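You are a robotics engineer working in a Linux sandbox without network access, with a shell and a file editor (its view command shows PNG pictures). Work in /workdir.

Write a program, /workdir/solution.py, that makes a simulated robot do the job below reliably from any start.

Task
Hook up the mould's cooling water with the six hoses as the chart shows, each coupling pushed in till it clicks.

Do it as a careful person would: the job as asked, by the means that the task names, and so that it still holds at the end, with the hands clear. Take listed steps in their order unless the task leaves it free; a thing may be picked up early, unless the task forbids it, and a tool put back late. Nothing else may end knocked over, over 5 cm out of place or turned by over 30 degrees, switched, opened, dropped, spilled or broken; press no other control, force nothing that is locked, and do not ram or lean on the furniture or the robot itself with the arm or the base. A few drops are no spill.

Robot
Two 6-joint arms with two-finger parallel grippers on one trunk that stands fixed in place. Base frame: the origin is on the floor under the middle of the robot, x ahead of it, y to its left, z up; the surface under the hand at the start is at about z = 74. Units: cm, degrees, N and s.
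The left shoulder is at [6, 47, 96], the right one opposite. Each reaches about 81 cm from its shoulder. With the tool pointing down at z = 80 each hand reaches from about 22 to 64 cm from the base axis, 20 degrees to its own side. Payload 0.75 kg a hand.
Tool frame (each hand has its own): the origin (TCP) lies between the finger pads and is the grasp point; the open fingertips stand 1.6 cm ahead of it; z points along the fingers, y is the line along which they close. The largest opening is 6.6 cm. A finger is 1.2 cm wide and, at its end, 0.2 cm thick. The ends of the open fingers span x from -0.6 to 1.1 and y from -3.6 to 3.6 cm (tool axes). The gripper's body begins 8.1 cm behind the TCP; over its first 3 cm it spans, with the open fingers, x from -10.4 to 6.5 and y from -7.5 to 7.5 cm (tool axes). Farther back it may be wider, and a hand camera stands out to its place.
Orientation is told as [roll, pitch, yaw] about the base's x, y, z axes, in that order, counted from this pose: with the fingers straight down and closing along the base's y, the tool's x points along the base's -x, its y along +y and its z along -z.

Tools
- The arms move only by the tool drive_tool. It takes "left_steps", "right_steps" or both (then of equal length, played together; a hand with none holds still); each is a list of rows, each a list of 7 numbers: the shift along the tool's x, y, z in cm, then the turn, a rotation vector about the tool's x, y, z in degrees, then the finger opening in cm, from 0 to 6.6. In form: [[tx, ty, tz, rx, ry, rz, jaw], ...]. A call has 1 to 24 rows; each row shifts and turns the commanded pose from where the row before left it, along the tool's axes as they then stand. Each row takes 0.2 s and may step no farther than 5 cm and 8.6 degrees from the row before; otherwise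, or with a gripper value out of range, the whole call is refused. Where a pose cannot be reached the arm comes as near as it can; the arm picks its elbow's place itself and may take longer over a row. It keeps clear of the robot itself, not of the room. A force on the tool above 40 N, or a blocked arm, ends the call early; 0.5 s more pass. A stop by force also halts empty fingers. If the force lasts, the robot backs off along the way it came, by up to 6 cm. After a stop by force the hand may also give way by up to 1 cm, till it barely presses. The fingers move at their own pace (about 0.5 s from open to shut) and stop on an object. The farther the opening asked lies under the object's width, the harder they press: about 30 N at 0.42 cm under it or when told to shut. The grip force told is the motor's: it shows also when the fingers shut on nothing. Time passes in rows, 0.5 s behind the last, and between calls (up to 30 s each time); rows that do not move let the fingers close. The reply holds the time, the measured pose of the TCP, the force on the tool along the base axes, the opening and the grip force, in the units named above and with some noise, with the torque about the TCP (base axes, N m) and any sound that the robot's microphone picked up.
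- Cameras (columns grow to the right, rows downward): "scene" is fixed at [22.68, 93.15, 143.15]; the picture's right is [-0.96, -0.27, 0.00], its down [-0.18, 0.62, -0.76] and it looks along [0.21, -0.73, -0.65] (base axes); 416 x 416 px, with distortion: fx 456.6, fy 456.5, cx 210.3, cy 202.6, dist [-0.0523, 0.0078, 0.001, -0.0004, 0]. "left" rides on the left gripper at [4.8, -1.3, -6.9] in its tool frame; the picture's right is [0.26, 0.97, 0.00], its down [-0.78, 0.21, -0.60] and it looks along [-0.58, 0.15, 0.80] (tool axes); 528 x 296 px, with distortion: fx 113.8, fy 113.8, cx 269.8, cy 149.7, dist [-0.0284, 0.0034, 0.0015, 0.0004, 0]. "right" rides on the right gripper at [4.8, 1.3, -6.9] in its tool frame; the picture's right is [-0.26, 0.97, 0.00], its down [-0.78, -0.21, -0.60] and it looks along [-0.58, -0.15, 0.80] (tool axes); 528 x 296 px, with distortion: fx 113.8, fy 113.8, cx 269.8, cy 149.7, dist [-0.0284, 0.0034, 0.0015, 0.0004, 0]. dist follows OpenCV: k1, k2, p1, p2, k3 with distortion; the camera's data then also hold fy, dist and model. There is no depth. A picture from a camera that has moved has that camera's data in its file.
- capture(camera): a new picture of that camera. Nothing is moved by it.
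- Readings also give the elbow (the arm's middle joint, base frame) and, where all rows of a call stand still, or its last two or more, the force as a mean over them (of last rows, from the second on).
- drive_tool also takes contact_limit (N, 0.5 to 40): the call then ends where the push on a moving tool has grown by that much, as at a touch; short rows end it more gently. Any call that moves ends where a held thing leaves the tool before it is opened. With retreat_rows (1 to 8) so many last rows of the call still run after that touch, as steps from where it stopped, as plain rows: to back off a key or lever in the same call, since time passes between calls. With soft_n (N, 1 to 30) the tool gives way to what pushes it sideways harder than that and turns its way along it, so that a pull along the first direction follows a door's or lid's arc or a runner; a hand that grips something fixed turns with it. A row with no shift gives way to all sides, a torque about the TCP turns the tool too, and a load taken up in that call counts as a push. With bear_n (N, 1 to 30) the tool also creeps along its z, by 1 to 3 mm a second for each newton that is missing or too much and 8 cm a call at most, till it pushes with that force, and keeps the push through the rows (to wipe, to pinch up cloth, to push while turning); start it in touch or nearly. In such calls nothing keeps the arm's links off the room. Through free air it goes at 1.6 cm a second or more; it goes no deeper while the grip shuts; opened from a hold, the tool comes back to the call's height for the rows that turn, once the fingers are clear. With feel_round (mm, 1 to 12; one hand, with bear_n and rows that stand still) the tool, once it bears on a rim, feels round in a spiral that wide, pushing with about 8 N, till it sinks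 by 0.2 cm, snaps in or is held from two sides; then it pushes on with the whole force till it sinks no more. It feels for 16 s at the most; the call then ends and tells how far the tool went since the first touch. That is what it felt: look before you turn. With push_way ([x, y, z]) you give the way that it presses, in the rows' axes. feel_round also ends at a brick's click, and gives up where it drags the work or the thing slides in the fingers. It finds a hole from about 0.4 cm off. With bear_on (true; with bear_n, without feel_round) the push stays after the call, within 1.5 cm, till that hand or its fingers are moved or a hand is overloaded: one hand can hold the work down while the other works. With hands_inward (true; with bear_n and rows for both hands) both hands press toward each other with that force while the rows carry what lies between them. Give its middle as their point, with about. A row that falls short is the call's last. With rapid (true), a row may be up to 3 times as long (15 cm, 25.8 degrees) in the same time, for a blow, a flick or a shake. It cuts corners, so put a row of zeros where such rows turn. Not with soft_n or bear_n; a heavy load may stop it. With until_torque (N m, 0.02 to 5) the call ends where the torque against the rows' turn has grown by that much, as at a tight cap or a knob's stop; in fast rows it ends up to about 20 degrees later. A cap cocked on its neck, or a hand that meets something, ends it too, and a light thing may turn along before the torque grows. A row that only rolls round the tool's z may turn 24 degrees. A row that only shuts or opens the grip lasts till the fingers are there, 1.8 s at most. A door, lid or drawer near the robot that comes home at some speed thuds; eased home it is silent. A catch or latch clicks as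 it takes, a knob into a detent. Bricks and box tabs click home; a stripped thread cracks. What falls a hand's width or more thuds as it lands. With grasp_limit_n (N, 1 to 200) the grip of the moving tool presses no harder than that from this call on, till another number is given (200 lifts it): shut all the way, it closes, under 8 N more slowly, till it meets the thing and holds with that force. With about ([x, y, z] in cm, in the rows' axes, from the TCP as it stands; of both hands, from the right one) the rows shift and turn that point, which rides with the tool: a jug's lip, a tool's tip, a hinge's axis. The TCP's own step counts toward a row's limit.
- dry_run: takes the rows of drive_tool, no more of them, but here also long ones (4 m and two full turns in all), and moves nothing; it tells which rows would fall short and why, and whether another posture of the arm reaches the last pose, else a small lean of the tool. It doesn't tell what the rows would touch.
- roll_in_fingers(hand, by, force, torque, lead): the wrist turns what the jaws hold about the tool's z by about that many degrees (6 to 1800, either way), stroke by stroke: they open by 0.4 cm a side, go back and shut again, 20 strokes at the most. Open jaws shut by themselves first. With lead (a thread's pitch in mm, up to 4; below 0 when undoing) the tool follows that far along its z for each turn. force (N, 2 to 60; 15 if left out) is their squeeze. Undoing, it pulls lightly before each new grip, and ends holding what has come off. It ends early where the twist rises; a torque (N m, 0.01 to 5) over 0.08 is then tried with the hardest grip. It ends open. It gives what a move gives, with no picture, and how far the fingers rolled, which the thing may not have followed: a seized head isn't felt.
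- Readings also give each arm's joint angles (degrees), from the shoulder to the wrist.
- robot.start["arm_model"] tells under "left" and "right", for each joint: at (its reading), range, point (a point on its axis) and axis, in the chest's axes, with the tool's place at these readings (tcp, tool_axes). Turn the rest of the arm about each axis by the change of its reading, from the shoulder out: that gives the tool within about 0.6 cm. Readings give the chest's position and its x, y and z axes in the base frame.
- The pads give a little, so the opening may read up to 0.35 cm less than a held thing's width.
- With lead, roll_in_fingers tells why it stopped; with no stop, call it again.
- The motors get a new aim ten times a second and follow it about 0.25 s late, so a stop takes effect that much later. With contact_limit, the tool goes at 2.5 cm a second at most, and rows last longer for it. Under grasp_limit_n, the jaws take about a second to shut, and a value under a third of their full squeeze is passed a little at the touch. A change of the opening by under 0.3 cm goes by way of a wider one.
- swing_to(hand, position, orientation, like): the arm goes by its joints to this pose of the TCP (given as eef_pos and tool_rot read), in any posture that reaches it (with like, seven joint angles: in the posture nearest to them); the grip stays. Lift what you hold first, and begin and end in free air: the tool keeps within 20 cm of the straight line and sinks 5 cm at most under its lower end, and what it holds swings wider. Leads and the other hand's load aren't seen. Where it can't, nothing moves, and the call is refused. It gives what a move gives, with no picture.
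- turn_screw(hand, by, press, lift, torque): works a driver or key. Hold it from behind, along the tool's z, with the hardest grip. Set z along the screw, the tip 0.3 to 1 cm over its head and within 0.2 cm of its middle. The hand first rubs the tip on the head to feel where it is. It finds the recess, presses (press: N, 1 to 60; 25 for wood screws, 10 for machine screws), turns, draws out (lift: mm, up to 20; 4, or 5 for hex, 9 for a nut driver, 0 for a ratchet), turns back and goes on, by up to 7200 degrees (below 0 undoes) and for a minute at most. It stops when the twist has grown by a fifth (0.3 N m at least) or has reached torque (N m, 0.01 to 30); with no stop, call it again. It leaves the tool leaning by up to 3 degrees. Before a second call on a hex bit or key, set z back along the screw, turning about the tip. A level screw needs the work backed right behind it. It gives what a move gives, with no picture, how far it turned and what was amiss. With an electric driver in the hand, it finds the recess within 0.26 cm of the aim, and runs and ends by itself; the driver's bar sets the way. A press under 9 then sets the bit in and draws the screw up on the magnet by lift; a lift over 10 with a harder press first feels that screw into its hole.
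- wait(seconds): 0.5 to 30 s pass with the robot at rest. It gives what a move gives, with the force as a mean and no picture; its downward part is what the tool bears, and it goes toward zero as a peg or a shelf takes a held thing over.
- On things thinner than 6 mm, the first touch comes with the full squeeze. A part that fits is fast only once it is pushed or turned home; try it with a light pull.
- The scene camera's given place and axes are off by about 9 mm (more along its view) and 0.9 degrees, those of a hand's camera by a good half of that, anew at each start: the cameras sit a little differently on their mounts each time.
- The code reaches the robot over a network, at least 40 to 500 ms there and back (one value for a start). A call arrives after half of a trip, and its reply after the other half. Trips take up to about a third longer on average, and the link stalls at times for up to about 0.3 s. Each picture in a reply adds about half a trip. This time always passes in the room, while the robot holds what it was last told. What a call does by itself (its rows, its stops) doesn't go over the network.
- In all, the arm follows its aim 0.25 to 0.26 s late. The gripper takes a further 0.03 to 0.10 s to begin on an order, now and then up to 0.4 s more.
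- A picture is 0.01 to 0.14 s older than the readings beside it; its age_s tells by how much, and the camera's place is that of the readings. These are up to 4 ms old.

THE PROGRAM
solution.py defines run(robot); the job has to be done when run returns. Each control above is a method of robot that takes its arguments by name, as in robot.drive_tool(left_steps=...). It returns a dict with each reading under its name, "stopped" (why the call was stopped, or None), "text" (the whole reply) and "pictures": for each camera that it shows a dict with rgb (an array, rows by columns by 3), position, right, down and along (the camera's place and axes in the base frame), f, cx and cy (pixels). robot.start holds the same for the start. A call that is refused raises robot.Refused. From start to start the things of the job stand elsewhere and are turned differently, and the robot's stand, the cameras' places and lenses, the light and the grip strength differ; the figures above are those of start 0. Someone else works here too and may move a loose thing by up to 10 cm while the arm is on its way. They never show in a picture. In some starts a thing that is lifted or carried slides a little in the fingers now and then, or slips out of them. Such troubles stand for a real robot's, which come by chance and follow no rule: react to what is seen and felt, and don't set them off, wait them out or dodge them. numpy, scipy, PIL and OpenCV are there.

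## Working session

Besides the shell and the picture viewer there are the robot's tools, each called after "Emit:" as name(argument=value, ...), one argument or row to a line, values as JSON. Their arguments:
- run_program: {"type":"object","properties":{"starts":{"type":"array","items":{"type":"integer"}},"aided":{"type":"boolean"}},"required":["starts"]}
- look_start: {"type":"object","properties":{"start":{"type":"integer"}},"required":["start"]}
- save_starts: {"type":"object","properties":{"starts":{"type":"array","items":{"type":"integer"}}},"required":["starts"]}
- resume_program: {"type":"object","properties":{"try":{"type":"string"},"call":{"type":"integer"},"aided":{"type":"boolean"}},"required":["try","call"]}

Start 0 reads:
t: 0.0
left_eef_pos: [39.5, 36.74, 100.89]
left_tool_rot: [0.1, 0.6, 0.0]
left_wrist_force: [-0.4, -0.5, 0.0]
left_moment: [0.0, -0.01, -0.01]
left_grip_width: 6.61
left_grip_force: 0.1
left_joint angles: [17.0, -0.5, 0.0, 100.4, 0.1, 80.7, 16.9]
left_elbow: [11.46, 45.49, 126.1]
right_eef_pos: [28.68, -4.53, 105.36]
right_tool_rot: [-0.7, 0.4, 0.1]
right_wrist_force: [-0.2, 0.6, -0.2]
right_moment: [-0.01, -0.02, -0.02]
right_grip_width: 6.58
right_grip_force: 0.1
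right_joint angles: [61.9, 26.9, 0.0, 53.0, 0.1, 100.9, 61.7]
right_elbow: [14.99, -30.57, 120.07]
chest position: [-0.01, 0.01, 96.0]
chest axes: [[1.0, 0.0, 0.0], [0.0, 1.0, 0.0], [0.0, 0.0, 1.0]]
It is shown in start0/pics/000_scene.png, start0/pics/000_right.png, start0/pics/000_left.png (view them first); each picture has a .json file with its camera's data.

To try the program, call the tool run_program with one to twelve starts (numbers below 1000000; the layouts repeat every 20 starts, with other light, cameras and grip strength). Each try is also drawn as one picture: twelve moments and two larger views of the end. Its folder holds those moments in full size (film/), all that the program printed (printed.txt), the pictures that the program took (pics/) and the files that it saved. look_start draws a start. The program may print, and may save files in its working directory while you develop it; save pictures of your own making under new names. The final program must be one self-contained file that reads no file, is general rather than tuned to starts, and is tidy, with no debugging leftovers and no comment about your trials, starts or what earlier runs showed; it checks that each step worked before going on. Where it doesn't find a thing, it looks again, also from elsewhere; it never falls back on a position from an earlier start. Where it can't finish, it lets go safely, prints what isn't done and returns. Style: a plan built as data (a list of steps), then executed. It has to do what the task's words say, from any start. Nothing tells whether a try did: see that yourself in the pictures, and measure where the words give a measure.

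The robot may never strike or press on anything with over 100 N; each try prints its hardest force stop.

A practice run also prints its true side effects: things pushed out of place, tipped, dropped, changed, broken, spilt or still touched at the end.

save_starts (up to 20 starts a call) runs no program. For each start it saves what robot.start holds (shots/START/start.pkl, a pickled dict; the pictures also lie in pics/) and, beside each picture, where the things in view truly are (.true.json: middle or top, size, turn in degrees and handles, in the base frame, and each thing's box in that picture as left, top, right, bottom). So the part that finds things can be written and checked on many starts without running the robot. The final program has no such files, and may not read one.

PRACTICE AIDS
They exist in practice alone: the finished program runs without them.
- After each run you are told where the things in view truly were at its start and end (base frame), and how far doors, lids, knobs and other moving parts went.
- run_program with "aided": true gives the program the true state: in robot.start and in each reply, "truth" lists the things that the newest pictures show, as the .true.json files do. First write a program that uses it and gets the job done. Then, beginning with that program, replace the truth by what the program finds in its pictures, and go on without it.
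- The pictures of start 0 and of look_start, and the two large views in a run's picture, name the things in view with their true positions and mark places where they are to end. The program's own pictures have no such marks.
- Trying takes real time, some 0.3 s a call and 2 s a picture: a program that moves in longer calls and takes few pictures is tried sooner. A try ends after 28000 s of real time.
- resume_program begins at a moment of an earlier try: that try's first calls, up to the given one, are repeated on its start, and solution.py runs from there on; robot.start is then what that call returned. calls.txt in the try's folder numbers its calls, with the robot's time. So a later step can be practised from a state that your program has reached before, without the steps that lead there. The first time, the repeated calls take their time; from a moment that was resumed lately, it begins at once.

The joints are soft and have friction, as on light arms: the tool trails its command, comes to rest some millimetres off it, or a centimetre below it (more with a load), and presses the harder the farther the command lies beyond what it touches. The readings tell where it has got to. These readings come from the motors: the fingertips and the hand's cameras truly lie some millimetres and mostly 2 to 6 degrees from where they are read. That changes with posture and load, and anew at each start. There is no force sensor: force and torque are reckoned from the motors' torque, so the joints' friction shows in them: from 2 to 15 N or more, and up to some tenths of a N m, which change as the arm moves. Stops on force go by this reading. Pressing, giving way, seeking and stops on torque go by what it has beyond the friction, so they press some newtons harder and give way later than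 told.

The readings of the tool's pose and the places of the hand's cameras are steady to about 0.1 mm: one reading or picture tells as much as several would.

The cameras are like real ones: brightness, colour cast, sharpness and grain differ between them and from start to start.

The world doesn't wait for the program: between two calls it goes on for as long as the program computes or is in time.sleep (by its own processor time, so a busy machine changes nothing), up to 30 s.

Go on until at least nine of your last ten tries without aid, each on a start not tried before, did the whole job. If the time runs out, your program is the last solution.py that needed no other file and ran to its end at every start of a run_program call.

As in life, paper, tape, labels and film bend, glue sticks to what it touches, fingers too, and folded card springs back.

```bash
cd /workdir; ls -laR . | head -50; cat start0/pics/*.json; nproc; free -g; python3 -c "import cv2, scipy, numpy; print(cv2.__version__, scipy.__version__, numpy.__version__)"
```

```text
.:
total 16
drwxr-xr-x  4 agent agent 4096 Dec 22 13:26 .
drwxr-xr-x 22 root  root  4096 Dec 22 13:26 ..
drwxr-xr-x  2 agent agent 4096 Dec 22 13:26 pics
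drwxr-xr-x  3 agent agent 4096 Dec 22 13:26 start0

./pics:
total 8
drwxr-xr-x 2 agent agent 4096 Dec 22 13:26 .
drwxr-xr-x 4 agent agent 4096 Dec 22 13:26 ..

./start0:
total 12
drwxr-xr-x 3 agent agent 4096 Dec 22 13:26 .
drwxr-xr-x 4 agent agent 4096 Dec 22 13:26 ..
drwxr-xr-x 2 agent agent 4096 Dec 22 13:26 pics

./start0/pics:
total 724
drwxr-xr-x 2 agent agent   4096 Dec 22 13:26 .
drwxr-xr-x 3 agent agent   4096 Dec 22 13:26 ..
-rw-r--r-- 1 agent agent    272 Jan  1  1970 000_left.json
-rw-r--r-- 1 agent agent 219234 Jan  1  1970 000_left.png
-rw-r--r-- 1 agent agent    276 Jan  1  1970 000_right.json
-rw-r--r-- 1 agent agent 226004 Jan  1  1970 000_right.png
-rw-r--r-- 1 agent agent    274 Jan  1  1970 000_scene.json
-rw-r--r-- 1 agent agent 269980 Jan  1  1970 000_scene.png
{"position": [34.85, 35.4, 107.87], "right": [-0.2559, 0.9667, 0.0041], "down": [0.782, 0.2045, 0.5888], "along": [0.5683, 0.1539, -0.8083], "f": 113.8, "cx": 269.8, "cy": 149.7, "fy": 113.8, "dist": [-0.0284, 0.0034, 0.0015, 0.0004, 0], "model": "radial", "age_s": 0.038}{"position": [23.95, -3.07, 112.39], "right": [0.2539, 0.9671, -0.0135], "down": [0.7805, -0.1967, 0.5934], "along": [0.5712, -0.1612, -0.8049], "f": 113.8, "cx": 269.8, "cy": 149.7, "fy": 113.8, "dist": [-0.0284, 0.0034, 0.0015, 0.0004, 0], "model": "radial", "age_s": 0.027}{"position": [22.68, 93.15, 143.15], "right": [-0.962, -0.2731, 0.0], "down": [-0.1764, 0.6216, -0.7632], "along": [0.2084, -0.7342, -0.6461], "f": 456.6, "cx": 210.3, "cy": 202.6, "fy": 456.5, "dist": [-0.0523, 0.0078, 0.001, -0.0004, 0], "model": "radial", "age_s": 0.077}2
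               total        used        free      shared  buff/cache   available
Mem:               3           0           3           0           0           3
Swap:              0           0           0
4.12.0 1.16.1 2.3.5
```

View /workdir/start0/pics/000_scene.png

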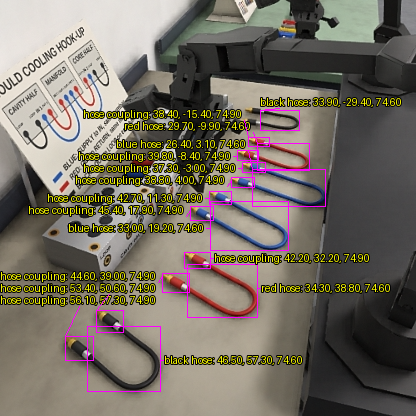

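View /workdir/start0/pics/000_right.png

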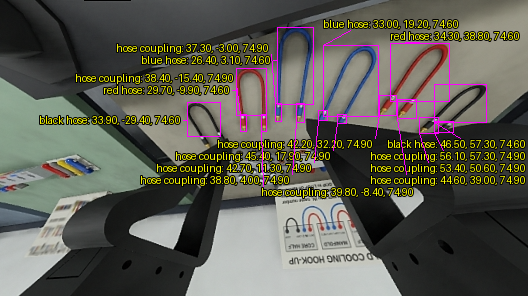

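View /workdir/start0/pics/000_left.png

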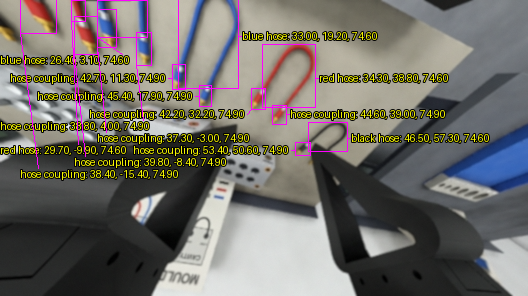

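Emit:
save_starts(
  starts=[0,1,2,3,4,5,6,7,8,9,10,11,12,13,14,15,16,17,18,19],
)

```text
shots/0: start.pkl, pics/000_scene.true.json, pics/000_right.true.json, pics/000_left.true.json
shots/1: start.pkl, pics/000_scene.true.json, pics/000_right.true.json, pics/000_left.true.json
shots/2: start.pkl, pics/000_scene.true.json, pics/000_right.true.json, pics/000_left.true.json
shots/3: start.pkl, pics/000_scene.true.json, pics/000_right.true.json, pics/000_left.true.json
shots/4: start.pkl, pics/000_scene.true.json, pics/000_right.true.json, pics/000_left.true.json
shots/5: start.pkl, pics/000_scene.true.json, pics/000_right.true.json, pics/000_left.true.json
shots/6: start.pkl, pics/000_scene.true.json, pics/000_right.true.json, pics/000_left.true.json
shots/7: start.pkl, pics/000_scene.true.json, pics/000_right.true.json, pics/000_left.true.json
shots/8: start.pkl, pics/000_scene.true.json, pics/000_right.true.json, pics/000_left.true.json
shots/9: start.pkl, pics/000_scene.true.json, pics/000_right.true.json, pics/000_left.true.json
shots/10: start.pkl, pics/000_scene.true.json, pics/000_right.true.json, pics/000_left.true.json
shots/11: start.pkl, pics/000_scene.true.json, pics/000_right.true.json, pics/000_left.true.json
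shots/12: start.pkl, pics/000_scene.true.json, pics/000_right.true.json, pics/000_left.true.json
shots/13: start.pkl, pics/000_scene.true.json, pics/000_right.true.json, pics/000_left.true.json
shots/14: start.pkl, pics/000_scene.true.json, pics/000_right.true.json, pics/000_left.true.json
shots/15: start.pkl, pics/000_scene.true.json, pics/000_right.true.json, pics/000_left.true.json
shots/16: start.pkl, pics/000_scene.true.json, pics/000_right.true.json, pics/000_left.true.json
shots/17: start.pkl, pics/000_scene.true.json, pics/000_right.true.json, pics/000_left.true.json
shots/18: start.pkl, pics/000_scene.true.json, pics/000_right.true.json, pics/000_left.true.json
shots/19: start.pkl, pics/000_scene.true.json, pics/000_right.true.json, pics/000_left.true.json
```

```bash
cd /workdir; ls -R shots/0; cat shots/0/pics/000_scene.true.json; echo; cat shots/0/pics/000_right.true.json; echo; python3 -c "
import pickle
d=pickle.load(open('shots/0/start.pkl','rb'))
for k,v in d.items():
    if k=='pictures':
        for c,p in v.items(): print(c,{a:(b if a!='rgb' else b.shape) for a,b in p.items()})
    else: print(repr(k),v)
"
```

```text
shots/0:
pics
start.pkl

shots/0/pics:
000_left.json
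000_left.png
000_left.true.json
000_right.json
000_right.png
000_right.true.json
000_scene.json
000_scene.png
000_scene.true.json
{"time_s": 0.0, "things": [{"name": "black hose", "centre": [46.5, 57.3, 74.6], "corners": [[42.1, 56.1, 74.4], [50.8, 51.7, 74.9], [53.5, 58.4, 74.9], [44.3, 61.3, 74.4]], "top_z": 74.9, "box": [87, 326, 160, 391]}, {"name": "hose coupling", "centre": [56.1, 57.3, 74.9], "size": [1.8, 1.8, 6.0], "yaw": -112.0, "tilt": 90, "foot_top_z": [74.0, 75.8], "box": [65, 336, 93, 360]}, {"name": "hose coupling", "centre": [53.4, 50.6, 74.9], "size": [1.8, 1.8, 6.0], "yaw": -112.0, "tilt": 90, "foot_top_z": [74.0, 75.8], "box": [96, 310, 123, 332]}, {"name": "red hose", "centre": [34.3, 38.8, 74.6], "corners": [[29.0, 38.0, 74.4], [39.5, 33.1, 74.9], [41.9, 39.9, 74.9], [30.6, 42.7, 74.4]], "top_z": 74.9, "box": [187, 264, 257, 317]}, {"name": "hose coupling", "centre": [44.6, 39.0, 74.9], "size": [1.8, 1.8, 6.0], "yaw": -109.0, "tilt": 90, "foot_top_z": [74.0, 75.8], "box": [162, 273, 189, 292]}, {"name": "hose coupling", "centre": [42.2, 32.2, 74.9], "size": [1.8, 1.8, 6.0], "yaw": -109.0, "tilt": 90, "foot_top_z": [74.0, 75.8], "box": [184, 252, 210, 268]}, {"name": "blue hose", "centre": [33.0, 19.2, 74.6], "corners": [[25.7, 19.6, 74.5], [40.1, 12.4, 74.9], [42.9, 19.0, 74.9], [27.6, 24.2, 74.5]], "top_z": 74.9, "box": [210, 201, 288, 250]}, {"name": "hose coupling", "centre": [45.4, 17.9, 74.9], "size": [1.8, 1.8, 6.0], "yaw": -113.0, "tilt": 90, "foot_top_z": [74.0, 75.8], "box": [190, 206, 213, 220]}, {"name": "hose coupling", "centre": [42.7, 11.3, 74.9], "size": [1.8, 1.8, 6.0], "yaw": -113.0, "tilt": 90, "foot_top_z": [74.0, 75.8], "box": [209, 191, 231, 204]}, {"name": "blue hose", "centre": [26.4, 3.1, 74.6], "corners": [[19.1, 2.2, 74.5],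 [34.5, -2.4, 74.9], [36.1, 4.7, 74.9], [20.1, 7.0, 74.5]], "top_z": 74.9, "box": [252, 169, 325, 206]}, {"name": "hose coupling", "centre": [38.8, 4.0, 74.9], "size": [1.8, 1.8, 6.0], "yaw": -103.0, "tilt": 90, "foot_top_z": [74.0, 75.8], "box": [231, 177, 254, 187]}, {"name": "hose coupling", "centre": [37.3, -3.0, 74.9], "size": [1.8, 1.8, 6.0], "yaw": -102.0, "tilt": 90, "foot_top_z": [74.0, 75.8], "box": [242, 162, 265, 172]}, {"name": "red hose", "centre": [29.7, -9.9, 74.6], "corners": [[24.5, -11.3, 74.4], [35.6, -14.8, 74.9], [37.1, -7.8, 74.9], [25.5, -6.5, 74.4]], "top_z": 74.9, "box": [257, 143, 309, 170]}, {"name": "hose coupling", "centre": [39.8, -8.4, 74.9], "size": [1.8, 1.8, 6.0], "yaw": -102.0, "tilt": 90, "foot_top_z": [74.0, 75.8], "box": [237, 150, 258, 160]}, {"name": "hose coupling", "centre": [38.4, -15.4, 74.9], "size": [1.8, 1.8, 6.0], "yaw": -102.0, "tilt": 90, "foot_top_z": [74.0, 75.8], "box": [248, 137, 269, 146]}, {"name": "black hose", "centre": [33.9, -29.4, 74.6], "corners": [[30.2, -26.5, 74.4], [30.2, -32.2, 74.4], [39.9, -33.0, 74.9], [39.9, -25.7, 74.9]], "top_z": 74.9, "box": [260, 110, 299, 130]}]}
{"time_s": 0.0, "things": [{"name": "black hose", "centre": [46.5, 57.3, 74.6], "corners": [[42.1, 56.1, 74.4], [50.8, 51.7, 74.9], [53.5, 58.4, 74.9], [44.3, 61.3, 74.4]], "top_z": 74.9, "box": [434, 84, 486, 122]}, {"name": "hose coupling", "centre": [56.1, 57.3, 74.9], "size": [1.8, 1.8, 6.0], "yaw": -112.0, "tilt": 90, "foot_top_z": [74.0, 75.8], "box": [434, 121, 453, 132]}, {"name": "hose coupling", "centre": [53.4, 50.6, 74.9], "size": [1.8, 1.8, 6.0], "yaw": -112.0, "tilt": 90, "foot_top_z": [74.0, 75.8], "box": [419, 117, 438, 133]}, {"name": "red hose", "centre": [34.3, 38.8, 74.6], "corners": [[29.0, 38.0, 74.4], [39.5, 33.1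, 74.9], [41.9, 39.9, 74.9], [30.6, 42.7, 74.4]], "top_z": 74.9, "box": [390, 43, 449, 101]}, {"name": "hose coupling", "centre": [44.6, 39.0, 74.9], "size": [1.8, 1.8, 6.0], "yaw": -109.0, "tilt": 90, "foot_top_z": [74.0, 75.8], "box": [397, 99, 416, 118]}, {"name": "hose coupling", "centre": [42.2, 32.2, 74.9], "size": [1.8, 1.8, 6.0], "yaw": -109.0, "tilt": 90, "foot_top_z": [74.0, 75.8], "box": [379, 95, 396, 115]}, {"name": "blue hose", "centre": [33.0, 19.2, 74.6], "corners": [[25.7, 19.6, 74.5], [40.1, 12.4, 74.9], [42.9, 19.0, 74.9], [27.6, 24.2, 74.5]], "top_z": 74.9, "box": [323, 45, 378, 116]}, {"name": "hose coupling", "centre": [45.4, 17.9, 74.9], "size": [1.8, 1.8, 6.0], "yaw": -113.0, "tilt": 90, "foot_top_z": [74.0, 75.8], "box": [337, 114, 346, 123]}, {"name": "hose coupling", "centre": [42.7, 11.3, 74.9], "size": [1.8, 1.8, 6.0], "yaw": -113.0, "tilt": 90, "foot_top_z": [74.0, 75.8], "box": [318, 110, 327, 120]}, {"name": "blue hose", "centre": [26.4, 3.1, 74.6], "corners": [[19.1, 2.2, 74.5], [34.5, -2.4, 74.9], [36.1, 4.7, 74.9], [20.1, 7.0, 74.5]], "top_z": 74.9, "box": [277, 27, 313, 104]}, {"name": "hose coupling", "centre": [38.8, 4.0, 74.9], "size": [1.8, 1.8, 6.0], "yaw": -103.0, "tilt": 90, "foot_top_z": [74.0, 75.8], "box": [296, 103, 304, 122]}, {"name": "hose coupling", "centre": [37.3, -3.0, 74.9], "size": [1.8, 1.8, 6.0], "yaw": -102.0, "tilt": 90, "foot_top_z": [74.0, 75.8], "box": [275, 103, 281, 121]}, {"name": "red hose", "centre": [29.7, -9.9, 74.6], "corners": [[24.5, -11.3, 74.4], [35.6, -14.8, 74.9], [37.1, -7.8, 74.9], [25.5, -6.5, 74.4]], "top_z": 74.9, "box": [236, 68, 266, 115]}, {"name": "hose coupling", "centre": [39.8, -8.4, 74.9], "size": [1.8, 1.8, 6.0], "yaw": -102.0, "tilt": 90, "foot_top_z": [74.0, 75.8], "box": [261, 114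, 266, 131]}, {"name": "hose coupling", "centre": [38.4, -15.4, 74.9], "size": [1.8, 1.8, 6.0], "yaw": -102.0, "tilt": 90, "foot_top_z": [74.0, 75.8], "box": [240, 114, 246, 131]}, {"name": "black hose", "centre": [33.9, -29.4, 74.6], "corners": [[30.2, -26.5, 74.4], [30.2, -32.2, 74.4], [39.9, -33.0, 74.9], [39.9, -25.7, 74.9]], "top_z": 74.9, "box": [187, 102, 220, 136]}]}
'stopped' None
'text' t: 0.0
left_eef_pos: [39.5, 36.74, 100.89]
left_tool_rot: [0.1, 0.6, 0.0]
left_wrist_force: [-0.4, -0.5, 0.0]
left_moment: [0.0, -0.01, -0.01]
left_grip_width: 6.61
left_grip_force: 0.1
left_joint angles: [17.0, -0.5, 0.0, 100.4, 0.1, 80.7, 16.9]
left_elbow: [11.46, 45.49, 126.1]
right_eef_pos: [28.68, -4.53, 105.36]
right_tool_rot: [-0.7, 0.4, 0.1]
right_wrist_force: [-0.2, 0.6, -0.2]
right_moment: [-0.01, -0.02, -0.02]
right_grip_width: 6.58
right_grip_force: 0.1
right_joint angles: [61.9, 26.9, 0.0, 53.0, 0.1, 100.9, 61.7]
right_elbow: [14.99, -30.57, 120.07]
chest position: [-0.01, 0.01, 96.0]
chest axes: [[1.0, 0.0, 0.0], [0.0, 1.0, 0.0], [0.0, 0.0, 1.0]]
't' 0.0
'left_eef_pos' [39.5, 36.74, 100.89]
'left_tool_rot' [0.1, 0.6, 0.0]
'left_wrist_force' [-0.4, -0.5, 0.0]
'left_moment' [0.0, -0.01, -0.01]
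'left_grip_width' 6.61
'left_grip_force' 0.1
'left_joint angles' [17.0, -0.5, 0.0, 100.4, 0.1, 80.7, 16.9]
'left_elbow' [11.46, 45.49, 126.1]
'right_eef_pos' [28.68, -4.53, 105.36]
'right_tool_rot' [-0.7, 0.4, 0.1]
'right_wrist_force' [-0.2, 0.6, -0.2]
'right_moment' [-0.01, -0.02, -0.02]
'right_grip_width' 6.58
'right_grip_force' 0.1
'right_joint angles' [61.9, 26.9, 0.0, 53.0, 0.1, 100.9, 61.7]
'right_elbow' [14.99, -30.57, 120.07]
'chest position' [-0.01, 0.01, 96.0]
'chest axes' [[1.0, 0.0, 0.0], [0.0, 1.0, 0.0], [0.0, 0.0, 1.0]]
scene {'position': array([ 22.68,  93.15, 143.15]), 'right': array([-0.962 , -0.2731,  0.    ]), 'down': array([-0.1764,  0.6216, -0.7632]), 'along': array([ 0.2084, -0.7342, -0.6461]), 'f': 456.6, 'cx': 210.3, 'cy': 202.6, 'fy': 456.5, 'dist': array([-0.0523,  0.0078,  0.001 , -0.0004,  0.    ]), 'model': 'radial', 'age_s': 0.077, 'rgb': (416, 416, 3)}
right {'position': array([ 23.95,  -3.07, 112.39]), 'right': array([ 0.2539,  0.9671, -0.0135]), 'down': array([ 0.7805, -0.1967,  0.5934]), 'along': array([ 0.5712, -0.1612, -0.8049]), 'f': 113.8, 'cx': 269.8, 'cy': 149.7, 'fy': 113.8, 'dist': array([-0.0284,  0.0034,  0.0015,  0.0004,  0.    ]), 'model': 'radial', 'age_s': 0.027, 'rgb': (296, 528, 3)}
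left {'position': array([ 34.85,  35.4 , 107.87]), 'right': array([-0.2559,  0.9667,  0.0041]), 'down': array([0.782 , 0.2045, 0.5888]), 'along': array([ 0.5683,  0.1539, -0.8083]), 'f': 113.8, 'cx': 269.8, 'cy': 149.7, 'fy': 113.8, 'dist': array([-0.0284,  0.0034,  0.0015,  0.0004,  0.    ]), 'model': 'radial', 'age_s': 0.038, 'rgb': (296, 528, 3)}
'arm_model' {'left': {'at': [16.99, -0.48, 0.0, 100.44, 0.07, 80.69, 16.92], 'range': [[-175.0, 175.0], [-104.0, 70.0], [0.0, 0.0], [2.0, 178.0], [-175.0, 175.0], [-105.0, 126.0], [-175.0, 175.0]], 'point': [[6.0, 47.0, -4.8], [6.0, 47.0, 0.0], [6.0, 47.0, 0.0], [11.45, 45.33, 30.05], [30.29, 39.58, 26.59], [39.71, 36.7, 24.86], [39.6, 36.72, 14.39]], 'axis': [[0.0, 0.0, -1.0], [0.2922, 0.9564, 0.0], [0.0, 0.0, 0.0], [0.2922, 0.9564, 0.0], [-0.942, 0.2878, 0.1728], [0.292, 0.9564, -0.0012], [0.011, -0.0022, 0.9999]], 'slides': [False, False, False, False, False, False, False], 'tcp': [39.5, 36.74, 4.89], 'tool_axes': [[-0.9999, 0.0002, 0.0102], [0.0002, 1.0, 0.0022], [-0.0102, 0.0022, -0.9999]]}, 'right': {'at': [61.89, 26.91, 0.0, 52.96, 0.08, 100.92, 61.74], 'range': [[-175.0, 175.0], [-104.0, 70.0], [0.0, 0.0], [2.0, 178.0], [-175.0, 175.0], [-105.0, 126.0], [-175.0, 175.0]], 'point': [[6.0, -47.0, -4.81], [6.0, -47.0, 0.0], [6.0, -47.0, 0.0], [14.9, -30.34, 24.05], [24.18, -12.97, 27.57], [28.81, -4.29, 29.33], [28.73, -4.41, 18.86]], 'axis': [[0.0, 0.0, 1.0], [-0.8821, 0.4711, 0.0], [0.0, 0.0, 0.0], [-0.8821, 0.4711, 0.0], [0.4638, 0.8683, 0.1758], [-0.8822, 0.4709, 0.0014], [-0.0078, -0.0116, -0.9999]], 'slides': [False, False, False, False, False, False, False], 'tcp': [28.67, -4.52, 9.36], 'tool_axes': [[-1.0, -0.0021, 0.007], [-0.0022, 0.9999, -0.0116], [-0.007, -0.0116, -0.9999]]}}
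```

```bash
cd /workdir; mkdir -p v; python3 -c "
import pickle,cv2,numpy as np
ims=[pickle.load(open(f'shots/{i}/start.pkl','rb'))['pictures']['scene']['rgb'] for i in range(20)]
print([i.shape for i in ims])
ims=[cv2.resize(i,(416,416)) for i in ims]
g=np.vstack([np.hstack(ims[r*5:r*5+5]) for r in range(4)])
cv2.imwrite('v/all.png',g[...,::-1])
cv2.imwrite('v/s0.png',cv2.resize(ims[0],None,fx=3,fy=3,interpolation=cv2.INTER_CUBIC)[...,::-1])
"
```

```text
[(416, 416, 3), (416, 416, 3), (416, 416, 3), (416, 416, 3), (416, 416, 3), (416, 416, 3), (416, 416, 3), (416, 416, 3), (416, 416, 3), (416, 416, 3), (416, 416, 3), (416, 416, 3), (416, 416, 3), (416, 416, 3), (416, 416, 3), (416, 416, 3), (416, 416, 3), (416, 416, 3), (416, 416, 3), (416, 416, 3)]
```

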